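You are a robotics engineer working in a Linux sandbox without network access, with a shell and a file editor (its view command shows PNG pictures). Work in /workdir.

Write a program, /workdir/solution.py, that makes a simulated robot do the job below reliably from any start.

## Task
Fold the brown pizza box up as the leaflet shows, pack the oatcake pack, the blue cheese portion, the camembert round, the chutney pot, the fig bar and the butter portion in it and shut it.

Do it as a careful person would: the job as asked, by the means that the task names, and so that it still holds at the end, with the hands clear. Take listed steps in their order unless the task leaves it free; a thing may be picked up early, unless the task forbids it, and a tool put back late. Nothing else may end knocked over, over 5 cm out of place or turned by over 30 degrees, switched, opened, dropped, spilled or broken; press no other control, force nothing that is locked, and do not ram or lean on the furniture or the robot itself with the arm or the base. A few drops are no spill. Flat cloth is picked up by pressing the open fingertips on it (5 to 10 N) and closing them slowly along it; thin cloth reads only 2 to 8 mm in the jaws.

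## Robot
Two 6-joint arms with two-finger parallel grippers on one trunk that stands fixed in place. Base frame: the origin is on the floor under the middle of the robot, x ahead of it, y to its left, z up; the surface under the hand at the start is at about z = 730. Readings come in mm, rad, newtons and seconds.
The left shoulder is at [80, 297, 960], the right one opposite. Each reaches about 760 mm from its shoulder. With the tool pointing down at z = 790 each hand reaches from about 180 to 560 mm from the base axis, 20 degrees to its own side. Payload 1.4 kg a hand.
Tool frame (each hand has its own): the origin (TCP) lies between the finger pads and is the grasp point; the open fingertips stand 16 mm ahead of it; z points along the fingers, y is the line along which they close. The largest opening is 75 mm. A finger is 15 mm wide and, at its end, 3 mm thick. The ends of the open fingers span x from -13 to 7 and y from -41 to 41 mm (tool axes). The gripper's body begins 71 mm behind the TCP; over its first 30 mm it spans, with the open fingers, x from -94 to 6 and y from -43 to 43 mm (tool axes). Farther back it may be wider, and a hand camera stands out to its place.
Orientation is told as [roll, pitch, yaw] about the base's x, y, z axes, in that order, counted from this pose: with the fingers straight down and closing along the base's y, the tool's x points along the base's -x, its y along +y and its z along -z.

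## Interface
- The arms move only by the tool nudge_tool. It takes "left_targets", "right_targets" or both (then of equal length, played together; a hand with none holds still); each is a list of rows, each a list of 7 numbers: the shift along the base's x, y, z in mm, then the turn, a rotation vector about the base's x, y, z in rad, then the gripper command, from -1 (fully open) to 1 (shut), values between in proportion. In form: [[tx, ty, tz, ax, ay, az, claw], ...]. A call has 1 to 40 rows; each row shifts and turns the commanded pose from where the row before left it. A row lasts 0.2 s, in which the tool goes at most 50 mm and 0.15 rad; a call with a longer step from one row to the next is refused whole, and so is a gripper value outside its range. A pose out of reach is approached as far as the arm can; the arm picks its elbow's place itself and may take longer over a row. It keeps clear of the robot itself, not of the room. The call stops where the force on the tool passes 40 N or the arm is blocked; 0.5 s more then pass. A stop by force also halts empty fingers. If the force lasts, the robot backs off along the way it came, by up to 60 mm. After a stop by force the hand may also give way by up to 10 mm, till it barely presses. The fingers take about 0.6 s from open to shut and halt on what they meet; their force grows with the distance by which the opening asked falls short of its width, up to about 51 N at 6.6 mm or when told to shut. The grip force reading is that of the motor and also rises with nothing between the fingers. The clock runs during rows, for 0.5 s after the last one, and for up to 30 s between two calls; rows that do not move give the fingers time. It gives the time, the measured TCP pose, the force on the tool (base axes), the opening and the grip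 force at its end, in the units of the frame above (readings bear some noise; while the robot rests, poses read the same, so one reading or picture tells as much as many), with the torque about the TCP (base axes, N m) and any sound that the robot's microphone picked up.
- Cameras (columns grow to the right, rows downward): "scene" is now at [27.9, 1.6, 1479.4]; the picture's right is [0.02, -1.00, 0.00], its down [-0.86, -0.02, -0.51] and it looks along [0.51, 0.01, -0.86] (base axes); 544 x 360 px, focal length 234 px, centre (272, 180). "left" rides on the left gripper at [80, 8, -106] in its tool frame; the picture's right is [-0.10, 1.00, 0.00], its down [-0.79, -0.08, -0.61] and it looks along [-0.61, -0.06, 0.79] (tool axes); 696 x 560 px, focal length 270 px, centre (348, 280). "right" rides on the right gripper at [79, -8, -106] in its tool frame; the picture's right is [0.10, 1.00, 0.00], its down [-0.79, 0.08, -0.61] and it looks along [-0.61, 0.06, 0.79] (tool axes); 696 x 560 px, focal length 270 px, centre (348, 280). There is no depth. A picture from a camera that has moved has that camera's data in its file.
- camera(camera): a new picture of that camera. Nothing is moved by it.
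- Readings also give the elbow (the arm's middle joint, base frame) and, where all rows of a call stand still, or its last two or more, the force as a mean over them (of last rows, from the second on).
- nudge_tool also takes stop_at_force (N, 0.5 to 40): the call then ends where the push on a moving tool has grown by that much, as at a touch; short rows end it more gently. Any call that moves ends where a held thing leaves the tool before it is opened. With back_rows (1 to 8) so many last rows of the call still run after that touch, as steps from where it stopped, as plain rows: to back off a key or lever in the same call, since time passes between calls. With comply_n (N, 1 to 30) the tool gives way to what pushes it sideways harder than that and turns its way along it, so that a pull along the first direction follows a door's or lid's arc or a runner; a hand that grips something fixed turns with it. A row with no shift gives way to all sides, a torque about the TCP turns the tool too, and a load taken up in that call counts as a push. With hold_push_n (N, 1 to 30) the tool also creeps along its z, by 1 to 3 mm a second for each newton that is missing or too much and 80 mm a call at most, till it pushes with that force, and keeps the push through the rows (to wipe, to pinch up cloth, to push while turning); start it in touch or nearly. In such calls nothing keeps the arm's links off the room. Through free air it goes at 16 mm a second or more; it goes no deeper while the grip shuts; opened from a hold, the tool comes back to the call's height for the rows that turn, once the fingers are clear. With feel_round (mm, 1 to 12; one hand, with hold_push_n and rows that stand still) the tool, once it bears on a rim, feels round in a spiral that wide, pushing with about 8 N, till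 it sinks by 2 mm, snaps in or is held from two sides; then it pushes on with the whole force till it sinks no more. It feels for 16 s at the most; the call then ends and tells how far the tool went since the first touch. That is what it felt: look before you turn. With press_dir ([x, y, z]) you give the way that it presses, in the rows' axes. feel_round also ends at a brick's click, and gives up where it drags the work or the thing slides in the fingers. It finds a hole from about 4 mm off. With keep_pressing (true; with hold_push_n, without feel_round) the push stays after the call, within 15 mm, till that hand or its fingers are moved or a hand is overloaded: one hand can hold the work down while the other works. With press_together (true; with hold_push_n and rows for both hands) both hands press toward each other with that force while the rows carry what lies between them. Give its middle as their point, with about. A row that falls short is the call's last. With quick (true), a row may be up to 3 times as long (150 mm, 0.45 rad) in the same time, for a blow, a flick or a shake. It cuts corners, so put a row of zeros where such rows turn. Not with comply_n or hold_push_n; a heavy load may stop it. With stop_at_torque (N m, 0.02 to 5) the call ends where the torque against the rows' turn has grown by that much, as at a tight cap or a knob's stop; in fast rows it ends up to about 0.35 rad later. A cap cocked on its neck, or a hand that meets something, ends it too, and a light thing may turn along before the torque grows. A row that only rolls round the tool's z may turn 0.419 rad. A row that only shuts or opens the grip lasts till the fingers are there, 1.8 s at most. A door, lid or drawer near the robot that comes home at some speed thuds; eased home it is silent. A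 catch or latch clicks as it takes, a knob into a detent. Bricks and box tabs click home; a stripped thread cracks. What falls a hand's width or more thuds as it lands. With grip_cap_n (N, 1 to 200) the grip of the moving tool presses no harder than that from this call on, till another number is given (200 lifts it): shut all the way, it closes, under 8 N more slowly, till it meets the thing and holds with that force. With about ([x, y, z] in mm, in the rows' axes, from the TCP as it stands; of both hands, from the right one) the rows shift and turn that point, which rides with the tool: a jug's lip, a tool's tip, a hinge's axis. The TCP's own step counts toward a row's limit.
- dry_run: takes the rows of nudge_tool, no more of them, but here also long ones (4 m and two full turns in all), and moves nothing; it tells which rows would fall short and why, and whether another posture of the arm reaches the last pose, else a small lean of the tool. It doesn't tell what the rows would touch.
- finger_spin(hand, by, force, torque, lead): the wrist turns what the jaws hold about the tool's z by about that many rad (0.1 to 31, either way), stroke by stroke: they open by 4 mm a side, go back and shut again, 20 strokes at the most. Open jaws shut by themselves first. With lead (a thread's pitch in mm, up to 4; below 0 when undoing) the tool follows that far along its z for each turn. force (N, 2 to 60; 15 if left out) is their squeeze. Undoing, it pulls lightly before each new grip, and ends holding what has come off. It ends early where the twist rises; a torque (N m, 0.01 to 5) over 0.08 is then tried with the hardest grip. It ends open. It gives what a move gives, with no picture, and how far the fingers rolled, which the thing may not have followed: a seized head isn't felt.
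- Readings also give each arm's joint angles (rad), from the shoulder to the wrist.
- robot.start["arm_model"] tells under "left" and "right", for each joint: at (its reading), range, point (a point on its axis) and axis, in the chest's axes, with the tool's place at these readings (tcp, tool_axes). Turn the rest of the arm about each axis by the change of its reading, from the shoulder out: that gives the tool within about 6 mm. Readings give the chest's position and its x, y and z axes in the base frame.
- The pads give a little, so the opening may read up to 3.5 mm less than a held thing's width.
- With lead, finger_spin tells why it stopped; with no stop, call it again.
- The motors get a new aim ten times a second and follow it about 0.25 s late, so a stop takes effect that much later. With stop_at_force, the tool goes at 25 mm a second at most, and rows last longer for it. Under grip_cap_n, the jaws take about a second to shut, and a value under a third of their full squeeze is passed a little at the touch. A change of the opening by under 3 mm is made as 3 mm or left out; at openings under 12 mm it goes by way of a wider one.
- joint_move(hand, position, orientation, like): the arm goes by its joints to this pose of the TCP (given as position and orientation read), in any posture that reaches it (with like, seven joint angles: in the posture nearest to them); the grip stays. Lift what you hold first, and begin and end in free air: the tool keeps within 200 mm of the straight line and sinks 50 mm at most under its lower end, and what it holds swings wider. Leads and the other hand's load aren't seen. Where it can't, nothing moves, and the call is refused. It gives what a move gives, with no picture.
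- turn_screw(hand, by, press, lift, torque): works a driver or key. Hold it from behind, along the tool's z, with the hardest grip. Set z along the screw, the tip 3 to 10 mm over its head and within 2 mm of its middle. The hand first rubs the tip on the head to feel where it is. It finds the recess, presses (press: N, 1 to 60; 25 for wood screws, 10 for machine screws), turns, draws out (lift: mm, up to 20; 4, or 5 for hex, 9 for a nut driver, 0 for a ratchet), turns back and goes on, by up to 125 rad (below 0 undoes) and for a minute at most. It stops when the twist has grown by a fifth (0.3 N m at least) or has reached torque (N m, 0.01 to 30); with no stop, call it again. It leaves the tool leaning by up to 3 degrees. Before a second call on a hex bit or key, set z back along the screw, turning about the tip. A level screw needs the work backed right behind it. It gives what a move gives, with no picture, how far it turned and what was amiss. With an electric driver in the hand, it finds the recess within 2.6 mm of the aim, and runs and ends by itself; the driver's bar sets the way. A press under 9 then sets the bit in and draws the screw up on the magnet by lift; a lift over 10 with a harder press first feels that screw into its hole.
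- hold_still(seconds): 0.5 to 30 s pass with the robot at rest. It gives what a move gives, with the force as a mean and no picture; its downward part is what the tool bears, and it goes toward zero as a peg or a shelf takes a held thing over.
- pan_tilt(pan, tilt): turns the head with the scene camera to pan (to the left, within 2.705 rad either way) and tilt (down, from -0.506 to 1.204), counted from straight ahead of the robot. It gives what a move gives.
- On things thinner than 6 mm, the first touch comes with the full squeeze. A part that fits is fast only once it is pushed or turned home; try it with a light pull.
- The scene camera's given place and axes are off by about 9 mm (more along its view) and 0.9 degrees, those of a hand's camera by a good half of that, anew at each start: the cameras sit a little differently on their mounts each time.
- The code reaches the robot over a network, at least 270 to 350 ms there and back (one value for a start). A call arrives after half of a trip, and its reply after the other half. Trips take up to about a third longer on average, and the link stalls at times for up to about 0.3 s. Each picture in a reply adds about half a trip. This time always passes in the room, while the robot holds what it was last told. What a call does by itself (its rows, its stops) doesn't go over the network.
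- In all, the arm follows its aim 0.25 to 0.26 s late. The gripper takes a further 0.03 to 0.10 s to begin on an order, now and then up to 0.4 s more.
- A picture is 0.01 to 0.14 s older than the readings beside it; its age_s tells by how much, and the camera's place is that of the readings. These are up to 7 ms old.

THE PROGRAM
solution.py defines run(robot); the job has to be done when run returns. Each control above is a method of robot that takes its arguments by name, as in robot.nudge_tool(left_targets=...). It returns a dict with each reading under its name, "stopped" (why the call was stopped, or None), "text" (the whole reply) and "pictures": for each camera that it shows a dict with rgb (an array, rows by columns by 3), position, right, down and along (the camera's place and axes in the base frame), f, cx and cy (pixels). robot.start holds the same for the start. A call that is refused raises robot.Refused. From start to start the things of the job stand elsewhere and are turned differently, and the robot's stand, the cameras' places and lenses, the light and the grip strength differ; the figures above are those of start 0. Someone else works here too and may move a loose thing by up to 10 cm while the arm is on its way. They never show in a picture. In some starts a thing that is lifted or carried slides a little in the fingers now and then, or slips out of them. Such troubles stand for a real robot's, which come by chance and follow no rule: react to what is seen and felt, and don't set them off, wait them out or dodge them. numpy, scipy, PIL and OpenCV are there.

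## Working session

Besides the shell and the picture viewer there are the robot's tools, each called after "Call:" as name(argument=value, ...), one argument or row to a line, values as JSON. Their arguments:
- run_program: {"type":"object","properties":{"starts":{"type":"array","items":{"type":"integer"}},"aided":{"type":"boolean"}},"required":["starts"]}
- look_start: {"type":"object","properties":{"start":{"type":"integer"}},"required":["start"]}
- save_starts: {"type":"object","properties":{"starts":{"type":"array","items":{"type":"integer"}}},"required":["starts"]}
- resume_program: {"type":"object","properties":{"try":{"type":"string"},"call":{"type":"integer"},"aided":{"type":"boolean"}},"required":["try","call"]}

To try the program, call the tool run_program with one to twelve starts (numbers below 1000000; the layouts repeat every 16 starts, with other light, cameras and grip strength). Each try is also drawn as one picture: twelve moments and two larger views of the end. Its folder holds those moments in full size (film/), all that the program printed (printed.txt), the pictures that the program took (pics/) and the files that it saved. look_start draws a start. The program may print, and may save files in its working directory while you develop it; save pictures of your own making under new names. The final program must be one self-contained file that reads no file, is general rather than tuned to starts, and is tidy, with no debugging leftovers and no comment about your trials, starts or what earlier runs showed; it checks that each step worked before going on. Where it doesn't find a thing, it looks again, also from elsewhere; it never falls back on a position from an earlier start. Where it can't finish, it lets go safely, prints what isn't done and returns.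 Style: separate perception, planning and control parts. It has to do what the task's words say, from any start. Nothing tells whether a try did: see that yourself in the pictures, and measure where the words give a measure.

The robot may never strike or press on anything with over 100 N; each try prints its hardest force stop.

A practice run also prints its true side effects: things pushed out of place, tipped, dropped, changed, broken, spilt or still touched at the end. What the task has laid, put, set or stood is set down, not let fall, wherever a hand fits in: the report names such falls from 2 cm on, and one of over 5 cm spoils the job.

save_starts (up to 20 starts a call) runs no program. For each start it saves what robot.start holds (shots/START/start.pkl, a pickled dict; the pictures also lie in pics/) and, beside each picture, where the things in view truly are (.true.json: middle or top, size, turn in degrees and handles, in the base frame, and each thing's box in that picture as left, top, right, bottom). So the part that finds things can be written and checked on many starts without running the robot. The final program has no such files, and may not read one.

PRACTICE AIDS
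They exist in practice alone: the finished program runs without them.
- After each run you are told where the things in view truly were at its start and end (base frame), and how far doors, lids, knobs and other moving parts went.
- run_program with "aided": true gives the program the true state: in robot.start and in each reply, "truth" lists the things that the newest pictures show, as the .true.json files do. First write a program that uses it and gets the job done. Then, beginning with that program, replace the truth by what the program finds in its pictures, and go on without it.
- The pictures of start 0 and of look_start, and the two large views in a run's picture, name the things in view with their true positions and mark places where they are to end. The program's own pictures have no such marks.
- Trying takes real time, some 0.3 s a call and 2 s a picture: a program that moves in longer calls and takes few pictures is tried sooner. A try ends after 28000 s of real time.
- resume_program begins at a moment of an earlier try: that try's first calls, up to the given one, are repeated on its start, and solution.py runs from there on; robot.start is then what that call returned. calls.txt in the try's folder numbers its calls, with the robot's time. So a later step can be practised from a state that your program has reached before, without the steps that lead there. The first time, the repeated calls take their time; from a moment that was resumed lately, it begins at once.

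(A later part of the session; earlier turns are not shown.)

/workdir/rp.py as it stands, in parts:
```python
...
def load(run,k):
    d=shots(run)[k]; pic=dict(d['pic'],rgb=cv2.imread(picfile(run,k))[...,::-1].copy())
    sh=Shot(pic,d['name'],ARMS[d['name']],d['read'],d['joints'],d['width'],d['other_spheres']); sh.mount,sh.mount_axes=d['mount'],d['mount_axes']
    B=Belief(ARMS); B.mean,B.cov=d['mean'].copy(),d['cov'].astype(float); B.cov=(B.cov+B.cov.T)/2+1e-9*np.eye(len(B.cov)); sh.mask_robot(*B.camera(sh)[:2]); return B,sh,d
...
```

Call:
run_program(
  starts=[241,246,249,250,220,222,224,226,227,228,229,231],
)

```text
start 241: the program ran to its end; ended at 1218 s after 454 calls; force stops 0; side effects: none; picture: runs/074_start241/film.png
truly, at the start (base frame, mm): brown pizza box middle [403.0, -279.0, 731.0], turned 154.0 degrees; oatcake pack middle [350.0, 71.0, 743.0], turned -87.0 degrees; brown pizza box inside top [402.0, -281.0, 733.0], turned 154.0 degrees; blue cheese portion middle [355.0, -5.0, 742.0], turned -87.0 degrees; camembert round middle [435.0, 76.0, 743.0], turned -87.0 degrees; chutney pot middle [440.0, 0.0, 743.0], turned -87.0 degrees; fig bar middle [520.0, 81.0, 742.0], turned -87.0 degrees; butter portion middle [525.0, 5.0, 742.0], turned -87.0 degrees; brown pizza box right side middle [296.0, -228.0, 731.0], turned to 0.0 degrees (shut 90.0, open 0.0); brown pizza box right front ear middle [351.0, -115.0, 731.0], turned to -0.0 degrees (shut 90.0, open 0.0); brown pizza box right back ear middle [243.0, -339.0, 731.0], turned to 0.0 degrees (shut 90.0, open 0.0); brown pizza box front wall middle [457.0, -168.0, 731.0], turned to -0.0 degrees (shut 90.0, open 0.0); brown pizza box wall top middle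 [469.0, -143.0, 731.0], turned to -0.0 degrees (shut 90.0, open 0.0); brown pizza box inner wall middle [481.0, -118.0, 731.0], turned to 0.0 degrees (shut 90.0, open 0.0); brown pizza box back wall middle [349.0, -391.0, 731.0], turned to -0.0 degrees (shut 90.0, open 0.0); steel tray middle [437.0, 38.0, 736.0], turned -87.0 degrees
truly, at the end (base frame, mm): brown pizza box middle [416.0, -185.0, 731.0], turned 178.0 degrees; brown pizza box right back ear middle [347.0, -278.0, 756.0], turned to 89.4 degrees (shut 90.0, open 0.0); brown pizza box back wall middle [413.0, -285.0, 756.0], turned to 87.6 degrees (shut 90.0, open 0.0); steel tray middle [437.0, 38.0, 736.0], turned -87.0 degrees; brown pizza box right lid wing middle [326.0, -186.0, 758.0], turned to 89.2 degrees (shut 90.0, open 0.0); brown pizza box right side middle [322.0, -182.0, 756.0], turned to 89.9 degrees (shut 90.0, open 0.0); brown pizza box lid middle [416.0, -192.0, 777.0], turned to 94.3 degrees (shut 90.0, open 0.0)
truly, parts that move: brown pizza box right side turns from 90 (shut) to 0 (open) degrees: 0 at the start, 0 to 144.8 on the way, 89.9 at the end; brown pizza box right front ear turns from 90 (shut) to 0 (open) degrees: -0 at the start, -20.1 to 150.2 on the way, 89.6 at the end; brown pizza box right back ear turns from 90 (shut) to 0 (open) degrees: 0 at the start, -20.5 to 150.5 on the way, 89.4 at the end; brown pizza box front wall turns from 90 (shut) to 0 (open) degrees: -0 at the start, -1.4 to 90.7 on the way, 89.4 at the end; brown pizza box wall top turns from 90 (shut) to 0 (open) degrees: -0 at the start, -0.1 to 98.2 on the way, 88.7 at the end; brown pizza box inner wall turns from 90 (shut) to 0 (open) degrees: 0 at the start, -0.8 to 111.1 on the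 way, 90.4 at the end; brown pizza box back wall turns from 90 (shut) to 0 (open) degrees: -0 at the start, -2 to 90.5 on the way, 87.6 at the end; brown pizza box left side turns from 90 (shut) to 0 (open) degrees: 0 at the start, 0 to 147.1 on the way, 89.6 at the end
The box is folded, packed and shut.

start 246: the program ran to its end; ended at 1230 s after 467 calls; force stops 0; side effects: none; picture: runs/074_start246/film.png
truly, at the start (base frame, mm): brown pizza box middle [533.0, -262.0, 731.0], turned 170.0 degrees; oatcake pack middle [445.0, 153.0, 743.0], turned -100.0 degrees; brown pizza box inside top [533.0, -264.0, 733.0], turned 170.0 degrees; blue cheese portion middle [432.0, 78.0, 742.0], turned -100.0 degrees; camembert round middle [529.0, 138.0, 743.0], turned -100.0 degrees; chutney pot middle [516.0, 63.0, 743.0], turned -100.0 degrees; fig bar middle [613.0, 123.0, 742.0], turned -100.0 degrees; butter portion middle [599.0, 49.0, 742.0], turned -100.0 degrees; brown pizza box right side middle [416.0, -241.0, 731.0], turned to 0.0 degrees (shut 90.0, open 0.0); brown pizza box right front ear middle [439.0, -118.0, 731.0], turned to -0.0 degrees (shut 90.0, open 0.0); brown pizza box right back ear middle [394.0, -362.0, 731.0], turned to 0.0 degrees (shut 90.0, open 0.0); brown pizza box front wall middle [555.0, -141.0, 731.0], turned to -0.0 degrees (shut 90.0, open 0.0); brown pizza box wall top middle [560.0, -113.0, 731.0], turned to -0.0 degrees (shut 90.0, open 0.0); brown pizza box inner wall middle [565.0, -86.0, 731.0], turned to 0.0 degrees (shut 90.0, open 0.0); brown pizza box back wall middle [511.0, -384.0, 731.0], turned to -0.0 degrees (shut 90.0, open 0.0); brown pizza box right lid wing middle [382.0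, -484.0, 731.0], turned to 0.0 degrees (shut 90.0, open 0.0)
truly, at the end (base frame, mm): brown pizza box middle [448.0, -139.0, 731.0], turned 178.0 degrees; brown pizza box right back ear middle [377.0, -232.0, 756.0], turned to 89.5 degrees (shut 90.0, open 0.0); steel tray middle [522.0, 101.0, 736.0], turned -100.0 degrees; brown pizza box back wall middle [444.0, -239.0, 756.0], turned to 88.5 degrees (shut 90.0, open 0.0)
truly, parts that move: brown pizza box right side turns from 90 (shut) to 0 (open) degrees: 0 at the start, 0 to 140.3 on the way, 89.5 at the end; brown pizza box right front ear turns from 90 (shut) to 0 (open) degrees: -0 at the start, -9 to 150.4 on the way, 89.6 at the end; brown pizza box right back ear turns from 90 (shut) to 0 (open) degrees: 0 at the start, -9.3 to 150.3 on the way, 89.5 at the end; brown pizza box front wall turns from 90 (shut) to 0 (open) degrees: -0 at the start, -2.1 to 90.6 on the way, 89.4 at the end; brown pizza box wall top turns from 90 (shut) to 0 (open) degrees: -0 at the start, -0.1 to 97.5 on the way, 90.7 at the end; brown pizza box inner wall turns from 90 (shut) to 0 (open) degrees: 0 at the start, 0 to 108.9 on the way, 88.5 at the end; brown pizza box back wall turns from 90 (shut) to 0 (open) degrees: -0 at the start, -1.7 to 90.5 on the way, 88.5 at the end; brown pizza box right lid wing turns from 90 (shut) to 0 (open) degrees: 0 at the start, 0 to 152.7 on the way, 90.1 at the end
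The box is folded, packed and shut.

start 249: the program ran to its end; ended at 1252 s after 478 calls; force stops 0; side effects: none; picture: runs/074_start249/film.png
truly, at the start (base frame, mm): brown pizza box middle [461.0, -306.0, 731.0], turned 179.0 degrees; oatcake pack middle [402.0, 14.0, 743.0], turned -9.0 degrees; brown pizza box inside top [461.0, -308.0, 733.0], turned 179.0 degrees; blue cheese portion middle [477.0, 2.0, 742.0], turned -9.0 degrees; camembert round middle [415.0, 98.0, 743.0], turned -9.0 degrees; chutney pot middle [491.0, 86.0, 743.0], turned -9.0 degrees; fig bar middle [429.0, 182.0, 742.0], turned -9.0 degrees; butter portion middle [504.0, 170.0, 742.0], turned -9.0 degrees; brown pizza box right front ear middle [346.0, -178.0, 731.0], turned to -0.0 degrees (shut 90.0, open 0.0); brown pizza box right side middle [342.0, -303.0, 731.0], turned to 0.0 degrees (shut 90.0, open 0.0); brown pizza box front wall middle [464.0, -182.0, 731.0], turned to -0.0 degrees (shut 90.0, open 0.0); brown pizza box wall top middle [465.0, -155.0, 731.0], turned to -0.0 degrees (shut 90.0, open 0.0); brown pizza box inner wall middle [465.0, -127.0, 731.0], turned to 0.0 degrees (shut 90.0, open 0.0); brown pizza box right back ear middle [339.0, -426.0, 731.0], turned to 0.0 degrees (shut 90.0, open 0.0); brown pizza box left front ear middle [582.0, -184.0, 731.0], turned to -0.0 degrees (shut 90.0, open 0.0); brown pizza box back wall middle [458.0, -430.0, 731.0], turned to -0.0 degrees (shut 90.0, open 0.0)
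truly, at the end (base frame, mm): brown pizza box right back ear middle [352.0, -277.0, 756.0], turned to 89.4 degrees (shut 90.0, open 0.0); brown pizza box back wall middle [418.0, -282.0, 756.0], turned to 87.6 degrees (shut 90.0, open 0.0); steel tray middle [453.0, 92.0, 736.0], turned -9.0 degrees; brown pizza box right lid wing middle [329.0, -185.0, 758.0], turned to 87.9 degrees (shut 90.0, open 0.0); brown pizza box right side middle [325.0, -181.0, 756.0], turned to 89.6 degrees (shut 90.0, open 0.0); brown pizza box lid middle [419.0, -189.0, 777.0], turned to 94.3 degrees (shut 90.0, open 0.0)
truly, parts that move: brown pizza box right front ear turns from 90 (shut) to 0 (open) degrees: -0 at the start, -4.8 to 150.6 on the way, 89.6 at the end; brown pizza box right side turns from 90 (shut) to 0 (open) degrees: 0 at the start, 0 to 137.8 on the way, 89.6 at the end; brown pizza box front wall turns from 90 (shut) to 0 (open) degrees: -0 at the start, -1.1 to 90.8 on the way, 89.4 at the end; brown pizza box wall top turns from 90 (shut) to 0 (open) degrees: -0 at the start, -0.2 to 98 on the way, 89 at the end; brown pizza box inner wall turns from 90 (shut) to 0 (open) degrees: 0 at the start, 0 to 111.9 on the way, 90.2 at the end; brown pizza box right back ear turns from 90 (shut) to 0 (open) degrees: 0 at the start, -5 to 150.3 on the way, 89.4 at the end; brown pizza box left front ear turns from 90 (shut) to 0 (open) degrees: -0 at the start, -27.8 to 149.9 on the way, 89.6 at the end; brown pizza box back wall turns from 90 (shut) to 0 (open) degrees: -0 at the start, -1 to 90.5 on the way, 87.6 at the end
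The box is folded, packed and shut.

start 250: the program ran to its end; ended at 1289 s after 491 calls; force stops 0; side effects: none; picture: runs/074_start250/film.png
truly, at the start (base frame, mm): brown pizza box middle [396.0, -283.0, 731.0], turned -178.0 degrees; oatcake pack middle [331.0, 125.0, 743.0], turned -109.0 degrees; brown pizza box inside top [396.0, -285.0, 733.0], turned -178.0 degrees; blue cheese portion middle [306.0, 53.0, 742.0], turned -109.0 degrees; camembert round middle [411.0, 98.0, 743.0], turned -109.0 degrees; chutney pot middle [387.0, 26.0, 743.0], turned -109.0 degrees; fig bar middle [492.0, 71.0, 742.0], turned -109.0 degrees; butter portion middle [467.0, -1.0, 742.0], turned -109.0 degrees; brown pizza box front wall middle [391.0, -160.0, 731.0], turned to -0.0 degrees (shut 90.0, open 0.0); steel tray middle [399.0, 62.0, 736.0], turned -109.0 degrees; brown pizza box wall top middle [390.0, -132.0, 731.0], turned to -0.0 degrees (shut 90.0, open 0.0); brown pizza box inner wall middle [388.0, -105.0, 731.0], turned to 0.0 degrees (shut 90.0, open 0.0); brown pizza box right front ear middle [272.0, -164.0, 731.0], turned to -0.0 degrees (shut 90.0, open 0.0); brown pizza box right side middle [278.0, -289.0, 731.0], turned to 0.0 degrees (shut 90.0, open 0.0); brown pizza box left front ear middle [509.0, -153.0, 731.0], turned to -0.0 degrees (shut 90.0, open 0.0); brown pizza box left side middle [515.0, -278.0, 731.0], turned to 0.0 degrees (shut 90.0, open 0.0)
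truly, at the end (base frame, mm): brown pizza box right back ear middle [351.0, -280.0, 756.0], turned to 89.4 degrees (shut 90.0, open 0.0); brown pizza box back wall middle [418.0, -283.0, 756.0], turned to 87.9 degrees (shut 90.0, open 0.0); steel tray middle [399.0, 62.0, 736.0], turned -109.0 degrees; brown pizza box right lid wing middle [327.0, -188.0, 758.0], turned to 87.9 degrees (shut 90.0, open 0.0); brown pizza box right side middle [323.0, -184.0, 756.0], turned to 89.5 degrees (shut 90.0, open 0.0); brown pizza box lid middle [417.0, -190.0, 777.0], turned to 94.0 degrees (shut 90.0, open 0.0)
truly, parts that move: brown pizza box front wall turns from 90 (shut) to 0 (open) degrees: -0 at the start, -1 to 90.6 on the way, 89.4 at the end; brown pizza box wall top turns from 90 (shut) to 0 (open) degrees: -0 at the start, -0 to 97.6 on the way, 91.3 at the end; brown pizza box inner wall turns from 90 (shut) to 0 (open) degrees: 0 at the start, 0 to 112 on the way, 87.9 at the end; brown pizza box right front ear turns from 90 (shut) to 0 (open) degrees: -0 at the start, -2.4 to 149.8 on the way, 89.6 at the end; brown pizza box right side turns from 90 (shut) to 0 (open) degrees: 0 at the start, 0 to 136.2 on the way, 89.5 at the end; brown pizza box left front ear turns from 90 (shut) to 0 (open) degrees: -0 at the start, -31 to 143.5 on the way, 89.6 at the end; brown pizza box left side turns from 90 (shut) to 0 (open) degrees: 0 at the start, 0 to 148.8 on the way, 89.6 at the end; brown pizza box back wall turns from 90 (shut) to 0 (open) degrees: -0 at the start, -1.5 to 90.5 on the way, 87.9 at the end
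The box is folded, packed and shut.

start 220: the program ran to its end; ended at 1294 s after 488 calls; force stops 1, the hardest at 40 N; side effects: none; picture: runs/074_start220/film.png
truly, at the start (base frame, mm): brown pizza box middle [507.0, -186.0, 731.0], turned -168.0 degrees; oatcake pack middle [485.0, 324.0, 743.0], turned -174.0 degrees; brown pizza box inside top [508.0, -188.0, 733.0], turned -168.0 degrees; blue cheese portion middle [409.0, 317.0, 742.0], turned -174.0 degrees; camembert round middle [493.0, 240.0, 743.0], turned -174.0 degrees; chutney pot middle [417.0, 232.0, 743.0], turned -174.0 degrees; fig bar middle [501.0, 155.0, 742.0], turned -174.0 degrees; butter portion middle [425.0, 148.0, 742.0], turned -174.0 degrees; brown pizza box right front ear middle [366.0, -89.0, 731.0], turned to -0.0 degrees (shut 90.0, open 0.0); brown pizza box right side middle [391.0, -211.0, 731.0], turned to 0.0 degrees (shut 90.0, open 0.0); brown pizza box wall top middle [476.0, -38.0, 731.0], turned to -0.0 degrees (shut 90.0, open 0.0); brown pizza box front wall middle [482.0, -65.0, 731.0], turned to -0.0 degrees (shut 90.0, open 0.0); brown pizza box inner wall middle [471.0, -11.0, 731.0], turned to 0.0 degrees (shut 90.0, open 0.0); steel tray middle [455.0, 236.0, 736.0], turned -174.0 degrees; brown pizza box right back ear middle [417.0, -331.0, 731.0], turned to 0.0 degrees (shut 90.0, open 0.0); brown pizza box left front ear middle [598.0, -40.0, 731.0], turned to -0.0 degrees (shut 90.0, open 0.0)
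truly, at the end (base frame, mm): brown pizza box middle [454.0, -77.0, 731.0], turned 178.0 degrees; steel tray middle [455.0, 236.0, 736.0], turned -174.0 degrees; brown pizza box wall top middle [457.0, 19.0, 781.0], turned to 87.2 degrees (shut 90.0, open 0.0); brown pizza box front wall middle [457.0, 22.0, 756.0], turned to 89.4 degrees (shut 90.0, open 0.0); brown pizza box inner wall middle [457.0, 15.0, 757.0], turned to 91.9 degrees (shut 90.0, open 0.0); brown pizza box lid flap middle [457.0, 11.0, 757.0], turned to 86.3 degrees (shut 90.0, open 0.0); brown pizza box right back ear middle [384.0, -171.0, 756.0], turned to 89.4 degrees (shut 90.0, open 0.0)
truly, parts that move: brown pizza box right front ear turns from 90 (shut) to 0 (open) degrees: -0 at the start, -6 to 150.8 on the way, 89.6 at the end; brown pizza box right side turns from 90 (shut) to 0 (open) degrees: 0 at the start, 0 to 138.5 on the way, 89.5 at the end; brown pizza box wall top turns from 90 (shut) to 0 (open) degrees: -0 at the start, -0.1 to 96.7 on the way, 87.2 at the end; brown pizza box front wall turns from 90 (shut) to 0 (open) degrees: -0 at the start, -2 to 90.6 on the way, 89.4 at the end; brown pizza box inner wall turns from 90 (shut) to 0 (open) degrees: 0 at the start, -0.1 to 111.8 on the way, 91.9 at the end; brown pizza box right back ear turns from 90 (shut) to 0 (open) degrees: 0 at the start, -6.2 to 150 on the way, 89.4 at the end; brown pizza box left front ear turns from 90 (shut) to 0 (open) degrees: -0 at the start, -27.8 to 146.5 on the way, 89.6 at the end; brown pizza box back wall turns from 90 (shut) to 0 (open) degrees: -0 at the start, -1.5 to 90.5 on the way, 87.5 at the end
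The box is folded, packed and shut.

start 222: the program ran to its end; ended at 1354 s after 547 calls; force stops 0; side effects: none; picture: runs/074_start222/film.png
truly, at the start (base frame, mm): brown pizza box middle [509.0, -159.0, 731.0], turned -170.0 degrees; oatcake pack middle [510.0, 331.0, 743.0], turned -152.0 degrees; brown pizza box inside top [510.0, -161.0, 733.0], turned -170.0 degrees; blue cheese portion middle [442.0, 296.0, 742.0], turned -152.0 degrees; camembert round middle [549.0, 256.0, 743.0], turned -152.0 degrees; chutney pot middle [482.0, 221.0, 743.0], turned -152.0 degrees; fig bar middle [589.0, 181.0, 742.0], turned -152.0 degrees; butter portion middle [521.0, 145.0, 742.0], turned -152.0 degrees; brown pizza box right front ear middle [372.0, -56.0, 731.0], turned to -0.0 degrees (shut 90.0, open 0.0); brown pizza box right side middle [392.0, -179.0, 731.0], turned to 0.0 degrees (shut 90.0, open 0.0); steel tray middle [516.0, 238.0, 736.0], turned -152.0 degrees; brown pizza box front wall middle [489.0, -37.0, 731.0], turned to -0.0 degrees (shut 90.0, open 0.0); brown pizza box wall top middle [484.0, -10.0, 731.0], turned to -0.0 degrees (shut 90.0, open 0.0); brown pizza box inner wall middle [479.0, 17.0, 731.0], turned to 0.0 degrees (shut 90.0, open 0.0); brown pizza box right back ear middle [413.0, -301.0, 731.0], turned to 0.0 degrees (shut 90.0, open 0.0); brown pizza box back wall middle [530.0, -281.0, 731.0], turned to -0.0 degrees (shut 90.0, open 0.0)
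truly, at the end (base frame, mm): brown pizza box middle [450.0, -81.0, 731.0], turned -180.0 degrees; steel tray middle [516.0, 238.0, 736.0], turned -152.0 degrees; brown pizza box wall top middle [450.0, 15.0, 781.0], turned to 89.5 degrees (shut 90.0, open 0.0); brown pizza box front wall middle [450.0, 18.0, 756.0], turned to 89.4 degrees (shut 90.0, open 0.0); brown pizza box right back ear middle [383.0, -177.0, 756.0], turned to 89.5 degrees (shut 90.0, open 0.0)
truly, parts that move: brown pizza box right front ear turns from 90 (shut) to 0 (open) degrees: -0 at the start, -6.1 to 150.3 on the way, 89.6 at the end; brown pizza box right side turns from 90 (shut) to 0 (open) degrees: 0 at the start, 0 to 138.6 on the way, 89.5 at the end; brown pizza box front wall turns from 90 (shut) to 0 (open) degrees: -0 at the start, -1.3 to 90.6 on the way, 89.4 at the end; brown pizza box wall top turns from 90 (shut) to 0 (open) degrees: -0 at the start, -0.1 to 97.6 on the way, 89.5 at the end; brown pizza box inner wall turns from 90 (shut) to 0 (open) degrees: 0 at the start, 0 to 111.1 on the way, 89.7 at the end; brown pizza box right back ear turns from 90 (shut) to 0 (open) degrees: 0 at the start, -6.3 to 150.5 on the way, 89.5 at the end; brown pizza box back wall turns from 90 (shut) to 0 (open) degrees: -0 at the start, -1.6 to 90.5 on the way, 88.5 at the end; brown pizza box right lid wing turns from 90 (shut) to 0 (open) degrees: 0 at the start, 0 to 152.5 on the way, 89.8 at the end
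The box is folded, packed and shut.

start 224: the program ran to its end; ended at 1387 s after 528 calls; force stops 0; side effects: none; picture: runs/074_start224/film.png
truly, at the start (base frame, mm): brown pizza box middle [495.0, -238.0, 731.0], turned 177.0 degrees; oatcake pack middle [366.0, 188.0, 743.0], turned -80.0 degrees; brown pizza box inside top [495.0, -240.0, 733.0], turned 177.0 degrees; blue cheese portion middle [378.0, 113.0, 742.0], turned -80.0 degrees; camembert round middle [450.0, 202.0, 743.0], turned -80.0 degrees; chutney pot middle [462.0, 127.0, 743.0], turned -80.0 degrees; fig bar middle [533.0, 216.0, 742.0], turned -80.0 degrees; butter portion middle [546.0, 141.0, 742.0], turned -80.0 degrees; brown pizza box right front ear middle [382.0, -108.0, 731.0], turned to -0.0 degrees (shut 90.0, open 0.0); brown pizza box right side middle [377.0, -232.0, 731.0], turned to 0.0 degrees (shut 90.0, open 0.0); brown pizza box front wall middle [501.0, -114.0, 731.0], turned to -0.0 degrees (shut 90.0, open 0.0); brown pizza box wall top middle [502.0, -86.0, 731.0], turned to -0.0 degrees (shut 90.0, open 0.0); brown pizza box inner wall middle [503.0, -59.0, 731.0], turned to 0.0 degrees (shut 90.0, open 0.0); brown pizza box right back ear middle [371.0, -356.0, 731.0], turned to 0.0 degrees (shut 90.0, open 0.0); brown pizza box back wall middle [489.0, -362.0, 731.0], turned to -0.0 degrees (shut 90.0, open 0.0); brown pizza box left front ear middle [619.0, -118.0, 731.0], turned to -0.0 degrees (shut 90.0, open 0.0)
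truly, at the end (base frame, mm): brown pizza box middle [416.0, -91.0, 731.0], turned 180.0 degrees; steel tray middle [456.0, 164.0, 736.0], turned -80.0 degrees; brown pizza box wall top middle [417.0, 5.0, 781.0], turned to 89.6 degrees (shut 90.0, open 0.0); brown pizza box front wall middle [417.0, 9.0, 756.0], turned to 89.4 degrees (shut 90.0, open 0.0); brown pizza box right back ear middle [349.0, -186.0, 756.0], turned to 89.6 degrees (shut 90.0, open 0.0); brown pizza box back wall middle [415.0, -190.0, 756.0], turned to 89.8 degrees (shut 90.0, open 0.0)
truly, parts that move: brown pizza box right front ear turns from 90 (shut) to 0 (open) degrees: -0 at the start, -13 to 150.3 on the way, 89.6 at the end; brown pizza box right side turns from 90 (shut) to 0 (open) degrees: 0 at the start, 0 to 142.2 on the way, 89.7 at the end; brown pizza box front wall turns from 90 (shut) to 0 (open) degrees: -0 at the start, -1.1 to 90.7 on the way, 89.4 at the end; brown pizza box wall top turns from 90 (shut) to 0 (open) degrees: -0 at the start, -0.1 to 98.1 on the way, 89.6 at the end; brown pizza box inner wall turns from 90 (shut) to 0 (open) degrees: 0 at the start, 0 to 107.3 on the way, 89.6 at the end; brown pizza box right back ear turns from 90 (shut) to 0 (open) degrees: 0 at the start, -13.3 to 150.8 on the way, 89.6 at the end; brown pizza box back wall turns from 90 (shut) to 0 (open) degrees: -0 at the start, -1 to 90.5 on the way, 89.8 at the end; brown pizza box left front ear turns from 90 (shut) to 0 (open) degrees: -0 at the start, -26 to 149.9 on the way, 89.6 at the end
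The box is folded, packed and shut.

start 226: the program ran to its end; ended at 1250 s after 477 calls; force stops 1, the hardest at 40 N; side effects: none; picture: runs/074_start226/film.png
truly, at the start (base frame, mm): brown pizza box middle [547.0, -152.0, 731.0], turned 158.0 degrees; oatcake pack middle [489.0, 178.0, 743.0], turned 5.0 degrees; brown pizza box inside top [546.0, -154.0, 733.0], turned 158.0 degrees; blue cheese portion middle [565.0, 184.0, 742.0], turned 5.0 degrees; camembert round middle [482.0, 262.0, 743.0], turned 5.0 degrees; chutney pot middle [558.0, 269.0, 743.0], turned 5.0 degrees; fig bar middle [475.0, 347.0, 742.0], turned 5.0 degrees; butter portion middle [551.0, 353.0, 742.0], turned 5.0 degrees; brown pizza box right side middle [436.0, -109.0, 731.0], turned to 0.0 degrees (shut 90.0, open 0.0); brown pizza box right front ear middle [483.0, 8.0, 731.0], turned to -0.0 degrees (shut 90.0, open 0.0); brown pizza box right back ear middle [391.0, -223.0, 731.0], turned to 0.0 degrees (shut 90.0, open 0.0); brown pizza box right lid wing middle [355.0, -340.0, 731.0], turned to 0.0 degrees (shut 90.0, open 0.0); brown pizza box front wall middle [592.0, -37.0, 731.0], turned to -0.0 degrees (shut 90.0, open 0.0); brown pizza box back wall middle [501.0, -267.0, 731.0], turned to -0.0 degrees (shut 90.0, open 0.0); brown pizza box wall top middle [603.0, -11.0, 731.0], turned to -0.0 degrees (shut 90.0, open 0.0); brown pizza box inner wall middle [613.0, 14.0, 731.0], turned to 0.0 degrees (shut 90.0, open 0.0)
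truly, at the end (base frame, mm): brown pizza box middle [450.0, -79.0, 731.0], turned 176.0 degrees; steel tray middle [520.0, 265.0, 736.0], turned 5.0 degrees; brown pizza box wall top middle [456.0, 17.0, 781.0], turned to 88.3 degrees (shut 90.0, open 0.0); brown pizza box front wall middle [457.0, 20.0, 756.0], turned to 89.4 degrees (shut 90.0, open 0.0); brown pizza box inner wall middle [456.0, 13.0, 757.0], turned to 90.9 degrees (shut 90.0, open 0.0); brown pizza box lid flap middle [456.0, 9.0, 763.0], turned to 87.6 degrees (shut 90.0, open 0.0); brown pizza box right back ear middle [378.0, -170.0, 756.0], turned to 89.4 degrees (shut 90.0, open 0.0)
truly, parts that move: brown pizza box right side turns from 90 (shut) to 0 (open) degrees: 0 at the start, 0 to 140.2 on the way, 89.5 at the end; brown pizza box right front ear turns from 90 (shut) to 0 (open) degrees: -0 at the start, -8.8 to 150.4 on the way, 89.6 at the end; brown pizza box right back ear turns from 90 (shut) to 0 (open) degrees: 0 at the start, -9.1 to 149.9 on the way, 89.4 at the end; brown pizza box right lid wing turns from 90 (shut) to 0 (open) degrees: 0 at the start, 0 to 152.9 on the way, 90 at the end; brown pizza box front wall turns from 90 (shut) to 0 (open) degrees: -0 at the start, -0.9 to 90.6 on the way, 89.4 at the end; brown pizza box back wall turns from 90 (shut) to 0 (open) degrees: -0 at the start, -1.3 to 90.5 on the way, 87.4 at the end; brown pizza box wall top turns from 90 (shut) to 0 (open) degrees: -0 at the start, -0.2 to 97.1 on the way, 88.3 at the end; brown pizza box inner wall turns from 90 (shut) to 0 (open) degrees: 0 at the start, 0 to 111.1 on the way, 90.9 at the end
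The box is folded, packed and shut.

start 227: the program ran to its end; ended at 1241 s after 466 calls; force stops 0; side effects: none; picture: runs/074_start227/film.png
truly, at the start (base frame, mm): brown pizza box middle [419.0, -136.0, 731.0], turned -179.0 degrees; oatcake pack middle [337.0, 185.0, 743.0], turned -85.0 degrees; brown pizza box inside top [419.0, -138.0, 733.0], turned -179.0 degrees; blue cheese portion middle [344.0, 109.0, 742.0], turned -85.0 degrees; camembert round middle [422.0, 192.0, 743.0], turned -85.0 degrees; chutney pot middle [428.0, 116.0, 743.0], turned -85.0 degrees; fig bar middle [506.0, 199.0, 742.0], turned -85.0 degrees; butter portion middle [513.0, 124.0, 742.0], turned -85.0 degrees; steel tray middle [425.0, 154.0, 736.0], turned -85.0 degrees; brown pizza box right front ear middle [297.0, -15.0, 731.0], turned to -0.0 degrees (shut 90.0, open 0.0); brown pizza box right side middle [300.0, -139.0, 731.0], turned to 0.0 degrees (shut 90.0, open 0.0); brown pizza box front wall middle [415.0, -13.0, 731.0], turned to -0.0 degrees (shut 90.0, open 0.0); brown pizza box inner wall middle [414.0, 43.0, 731.0], turned to 0.0 degrees (shut 90.0, open 0.0); brown pizza box wall top middle [415.0, 15.0, 731.0], turned to -0.0 degrees (shut 90.0, open 0.0); brown pizza box right back ear middle [303.0, -263.0, 731.0], turned to 0.0 degrees (shut 90.0, open 0.0); brown pizza box back wall middle [422.0, -260.0, 731.0], turned to -0.0 degrees (shut 90.0, open 0.0)
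truly, at the end (base frame, mm): steel tray middle [425.0, 155.0, 736.0], turned -85.0 degrees; brown pizza box wall top middle [421.0, 14.0, 781.0], turned to 81.0 degrees (shut 90.0, open 0.0); brown pizza box front wall middle [421.0, 18.0, 756.0], turned to 89.5 degrees (shut 90.0, open 0.0); red napkin middle [665.0, 298.0, 747.0], its own corners [[644.0, 402.0, 731.0], [572.0, 285.0, 735.0], [656.0, 154.0, 756.0], [767.0, 354.0, 731.0]], 35% lying open; brown pizza box inner wall middle [421.0, 11.0, 757.0], turned to 98.1 degrees (shut 90.0, open 0.0); brown pizza box lid flap middle [421.0, 6.0, 754.0], turned to 85.3 degrees (shut 90.0, open 0.0); brown pizza box right back ear middle [350.0, -176.0, 756.0], turned to 89.4 degrees (shut 90.0, open 0.0); brown pizza box back wall middle [417.0, -182.0, 756.0], turned to 87.5 degrees (shut 90.0, open 0.0)
truly, parts that move: brown pizza box right front ear turns from 90 (shut) to 0 (open) degrees: -0 at the start, -2.6 to 151.3 on the way, 89.6 at the end; brown pizza box right side turns from 90 (shut) to 0 (open) degrees: 0 at the start, 0 to 136.3 on the way, 89.6 at the end; brown pizza box front wall turns from 90 (shut) to 0 (open) degrees: -0 at the start, -0.5 to 90.8 on the way, 89.5 at the end; brown pizza box inner wall turns from 90 (shut) to 0 (open) degrees: 0 at the start, 0 to 110.5 on the way, 98.1 at the end; brown pizza box wall top turns from 90 (shut) to 0 (open) degrees: -0 at the start, -0.2 to 97 on the way, 81 at the end; brown pizza box right back ear turns from 90 (shut) to 0 (open) degrees: 0 at the start, -2.7 to 150.3 on the way, 89.4 at the end; brown pizza box back wall turns from 90 (shut) to 0 (open) degrees: -0 at the start, -0.5 to 90.5 on the way, 87.5 at the end; brown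 pizza box lid turns from 90 (shut) to 0 (open) degrees: 0 at the start, 0 to 94.4 on the way, 94.4 at the end
The box is folded, packed and shut.

start 228: the program ran to its end; ended at 1337 s after 523 calls; force stops 0; side effects: none; picture: runs/074_start228/film.png
truly, at the start (base frame, mm): brown pizza box middle [508.0, -145.0, 731.0], turned -178.0 degrees; oatcake pack middle [455.0, 143.0, 743.0], turned 18.0 degrees; brown pizza box inside top [508.0, -147.0, 733.0], turned -178.0 degrees; blue cheese portion middle [528.0, 166.0, 742.0], turned 18.0 degrees; camembert round middle [429.0, 223.0, 743.0], turned 18.0 degrees; chutney pot middle [501.0, 247.0, 743.0], turned 18.0 degrees; fig bar middle [402.0, 304.0, 742.0], turned 18.0 degrees; butter portion middle [474.0, 328.0, 742.0], turned 18.0 degrees; brown pizza box right front ear middle [384.0, -25.0, 731.0], turned to -0.0 degrees (shut 90.0, open 0.0); brown pizza box right side middle [389.0, -150.0, 731.0], turned to 0.0 degrees (shut 90.0, open 0.0); steel tray middle [465.0, 235.0, 736.0], turned 18.0 degrees; brown pizza box front wall middle [503.0, -22.0, 731.0], turned to -0.0 degrees (shut 90.0, open 0.0); brown pizza box wall top middle [502.0, 6.0, 731.0], turned to -0.0 degrees (shut 90.0, open 0.0); brown pizza box inner wall middle [501.0, 34.0, 731.0], turned to 0.0 degrees (shut 90.0, open 0.0); brown pizza box right back ear middle [394.0, -273.0, 731.0], turned to 0.0 degrees (shut 90.0, open 0.0); brown pizza box back wall middle [513.0, -269.0, 731.0], turned to -0.0 degrees (shut 90.0, open 0.0)
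truly, at the end (base frame, mm): brown pizza box middle [452.0, -79.0, 731.0], turned 179.0 degrees; steel tray middle [465.0, 235.0, 736.0], turned 18.0 degrees; brown pizza box wall top middle [454.0, 17.0, 780.0], turned to 91.8 degrees (shut 90.0, open 0.0); brown pizza box front wall middle [454.0, 20.0, 756.0], turned to 89.4 degrees (shut 90.0, open 0.0); brown pizza box lid flap middle [454.0, 9.0, 766.0], turned to 88.3 degrees (shut 90.0, open 0.0); brown pizza box inner wall middle [454.0, 13.0, 756.0], turned to 87.3 degrees (shut 90.0, open 0.0); brown pizza box right back ear middle [384.0, -174.0, 756.0], turned to 89.4 degrees (shut 90.0, open 0.0)
truly, parts that move: brown pizza box right front ear turns from 90 (shut) to 0 (open) degrees: -0 at the start, -5 to 150.5 on the way, 89.6 at the end; brown pizza box right side turns from 90 (shut) to 0 (open) degrees: 0 at the start, 0 to 137.9 on the way, 89.8 at the end; brown pizza box front wall turns from 90 (shut) to 0 (open) degrees: -0 at the start, -1.9 to 90.9 on the way, 89.4 at the end; brown pizza box wall top turns from 90 (shut) to 0 (open) degrees: -0 at the start, -0.1 to 97.9 on the way, 91.8 at the end; brown pizza box inner wall turns from 90 (shut) to 0 (open) degrees: 0 at the start, 0 to 111 on the way, 87.3 at the end; brown pizza box right back ear turns from 90 (shut) to 0 (open) degrees: 0 at the start, -5.2 to 150.5 on the way, 89.4 at the end; brown pizza box back wall turns from 90 (shut) to 0 (open) degrees: -0 at the start, -1.3 to 90.5 on the way, 87.3 at the end; brown pizza box right lid wing turns from 90 (shut) to 0 (open) degrees: 0 at the start, 0 to 151.5 on the way, 89.6 at the end
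The box is folded, packed and shut.

start 229: the program ran to its end; ended at 1567 s after 649 calls; force stops 2, the hardest at 40 N; side effects: none; picture: runs/074_start229/film.png
truly, at the start (base frame, mm): brown pizza box middle [394.0, -192.0, 731.0], turned 174.0 degrees; oatcake pack middle [305.0, 111.0, 743.0], turned 9.0 degrees; brown pizza box inside top [394.0, -194.0, 733.0], turned 174.0 degrees; blue cheese portion middle [380.0, 122.0, 742.0], turned 9.0 degrees; camembert round middle [293.0, 195.0, 743.0], turned 9.0 degrees; chutney pot middle [368.0, 206.0, 743.0], turned 9.0 degrees; fig bar middle [280.0, 279.0, 742.0], turned 9.0 degrees; butter portion middle [355.0, 290.0, 742.0], turned 9.0 degrees; steel tray middle [330.0, 201.0, 736.0], turned 9.0 degrees; brown pizza box right front ear middle [290.0, -54.0, 731.0], turned to -0.0 degrees (shut 90.0, open 0.0); brown pizza box right side middle [276.0, -179.0, 731.0], turned to 0.0 degrees (shut 90.0, open 0.0); brown pizza box front wall middle [408.0, -69.0, 731.0], turned to -0.0 degrees (shut 90.0, open 0.0); brown pizza box wall top middle [411.0, -41.0, 731.0], turned to -0.0 degrees (shut 90.0, open 0.0); brown pizza box inner wall middle [414.0, -14.0, 731.0], turned to 0.0 degrees (shut 90.0, open 0.0); brown pizza box right back ear middle [262.0, -301.0, 731.0], turned to 0.0 degrees (shut 90.0, open 0.0); red napkin middle [615.0, 348.0, 747.0], its own corners [[594.0, 452.0, 731.0], [521.0, 336.0, 735.0], [606.0, 204.0, 756.0], [717.0, 404.0, 731.0]], 35% lying open
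truly, at the end (base frame, mm): brown pizza box middle [420.0, -80.0, 731.0], turned 178.0 degrees; steel tray middle [330.0, 200.0, 736.0], turned 9.0 degrees; red napkin middle [615.0, 348.0, 747.0], its own corners [[594.0, 452.0, 731.0], [521.0, 336.0, 735.0], [606.0, 204.0, 756.0], [717.0, 404.0, 731.0]], 35% lying open; brown pizza box wall top middle [424.0, 16.0, 781.0], turned to 90.3 degrees (shut 90.0, open 0.0); brown pizza box front wall middle [424.0, 20.0, 756.0], turned to 89.4 degrees (shut 90.0, open 0.0); teal t-shirt middle [638.0, -610.0, 762.0], its own corners (two of the hem, then the upper outer ends) [[559.0, -615.0, 731.0], [631.0, -607.0, 731.0], [688.0, -709.0, 731.0], [584.0, -534.0, 731.0]], the middle of its top edge [722.0, -633.0, 735.0], 20% lying open; brown pizza box inner wall middle [423.0, 12.0, 756.0], turned to 88.9 degrees (shut 90.0, open 0.0); brown pizza box lid flap middle [423.0, 8.0, 763.0], turned to 87.8 degrees (shut 90.0, open 0.0); brown pizza box right back ear middle [349.0, -173.0, 756.0], turned to 89.4 degrees (shut 90.0, open 0.0)
truly, parts that move: brown pizza box right front ear turns from 90 (shut) to 0 (open) degrees: -0 at the start, -5.3 to 151.6 on the way, 89.6 at the end; brown pizza box right side turns from 90 (shut) to 0 (open) degrees: 0 at the start, 0 to 138.1 on the way, 89.4 at the end; brown pizza box front wall turns from 90 (shut) to 0 (open) degrees: -0 at the start, -1.3 to 90.6 on the way, 89.4 at the end; brown pizza box wall top turns from 90 (shut) to 0 (open) degrees: -0 at the start, -0.1 to 97.8 on the way, 90.3 at the end; brown pizza box inner wall turns from 90 (shut) to 0 (open) degrees: 0 at the start, 0 to 110.3 on the way, 88.9 at the end; brown pizza box right back ear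 turns from 90 (shut) to 0 (open) degrees: 0 at the start, -5.5 to 149.3 on the way, 89.4 at the end; brown pizza box left front ear turns from 90 (shut) to 0 (open) degrees: -0 at the start, -27.8 to 146.1 on the way, 89.6 at the end; brown pizza box back wall turns from 90 (shut) to 0 (open) degrees: -0 at the start, -1.3 to 90.5 on the way, 87.3 at the end
The box is folded, packed and shut.

start 231: the program ran to its end; ended at 1348 s after 529 calls; force stops 1, the hardest at 40 N; side effects: none; picture: runs/074_start231/film.png
truly, at the start (base frame, mm): brown pizza box middle [512.0, -208.0, 731.0], turned 167.0 degrees; oatcake pack middle [430.0, 197.0, 743.0], turned -99.0 degrees; brown pizza box inside top [511.0, -209.0, 733.0], turned 167.0 degrees; blue cheese portion middle [418.0, 122.0, 742.0], turned -99.0 degrees; camembert round middle [514.0, 183.0, 743.0], turned -99.0 degrees; chutney pot middle [502.0, 109.0, 743.0], turned -99.0 degrees; fig bar middle [598.0, 170.0, 742.0], turned -99.0 degrees; butter portion middle [586.0, 95.0, 742.0], turned -99.0 degrees; brown pizza box right front ear middle [424.0, -59.0, 731.0], turned to -0.0 degrees (shut 90.0, open 0.0); brown pizza box right side middle [396.0, -181.0, 731.0], turned to 0.0 degrees (shut 90.0, open 0.0); brown pizza box right back ear middle [369.0, -301.0, 731.0], turned to 0.0 degrees (shut 90.0, open 0.0); brown pizza box front wall middle [540.0, -87.0, 731.0], turned to -0.0 degrees (shut 90.0, open 0.0); steel tray middle [508.0, 146.0, 736.0], turned -99.0 degrees; brown pizza box wall top middle [546.0, -60.0, 731.0], turned to -0.0 degrees (shut 90.0, open 0.0); brown pizza box inner wall middle [552.0, -33.0, 731.0], turned to 0.0 degrees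 (shut 90.0, open 0.0); brown pizza box back wall middle [484.0, -328.0, 731.0], turned to -0.0 degrees (shut 90.0, open 0.0)
truly, at the end (base frame, mm): brown pizza box middle [454.0, -89.0, 731.0], turned 177.0 degrees; steel tray middle [508.0, 146.0, 736.0], turned -99.0 degrees; brown pizza box wall top middle [458.0, 7.0, 781.0], turned to 87.1 degrees (shut 90.0, open 0.0); brown pizza box front wall middle [458.0, 11.0, 756.0], turned to 89.4 degrees (shut 90.0, open 0.0); brown pizza box right back ear middle [382.0, -181.0, 756.0], turned to 89.9 degrees (shut 90.0, open 0.0); brown pizza box inner wall middle [458.0, 3.0, 757.0], turned to 92.0 degrees (shut 90.0, open 0.0)
truly, parts that move: brown pizza box right front ear turns from 90 (shut) to 0 (open) degrees: -0 at the start, -6.8 to 150.6 on the way, 89.6 at the end; brown pizza box right side turns from 90 (shut) to 0 (open) degrees: 0 at the start, 0 to 139.2 on the way, 89.5 at the end; brown pizza box right back ear turns from 90 (shut) to 0 (open) degrees: 0 at the start, -7 to 150.4 on the way, 89.9 at the end; brown pizza box front wall turns from 90 (shut) to 0 (open) degrees: -0 at the start, -2.5 to 90.7 on the way, 89.4 at the end; brown pizza box wall top turns from 90 (shut) to 0 (open) degrees: -0 at the start, -0.1 to 97.5 on the way, 87.1 at the end; brown pizza box inner wall turns from 90 (shut) to 0 (open) degrees: 0 at the start, 0 to 108.9 on the way, 92 at the end; brown pizza box back wall turns from 90 (shut) to 0 (open) degrees: -0 at the start, -1.6 to 90.5 on the way, 90.4 at the end; brown pizza box right lid wing turns from 90 (shut) to 0 (open) degrees: 0 at the start, 0 to 152 on the way, 89.7 at the end
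The box is folded, packed and shut.
```

```bash
cd /workdir; python3 - <<'E'
import glob,json,cv2,numpy as np
A=[];B=[]
for d in sorted(glob.glob('runs/074_start*')):
    ps=sorted(glob.glob(d+'/pics/*_left.png')); n=d.split('start')[1]
    k=-3
    def foods(p):
        h,s,v=cv2.split(cv2.cvtColor(cv2.imread(p),cv2.COLOR_BGR2HSV)); return ((h>40)&(h<70)&(s>90)).sum()>60 and json.load(open(p[:-3]+'json'))['along'][2]<-0.6
    c=[p for p in ps if foods(p)]
    p=c[-2]
    t=cv2.resize(cv2.imread(p)[:360,130:590],(460,360)); cv2.putText(t,n+' '+p[-12:-9],(4,20),0,.7,(0,255,255),2); A.append(t)
    t=cv2.resize(cv2.imread(ps[-1])[:300,200:560],(384,320)); cv2.putText(t,n,(4,20),0,.7,(0,255,255),2); B.append(t)
for T,n in((A,'a'),(B,'b')): cv2.imwrite(f'/tmp/end_{n}.png',np.vstack([np.hstack(T[i:i+4]) for i in range(0,12,4)]))
E
```

```text
(no output)
```

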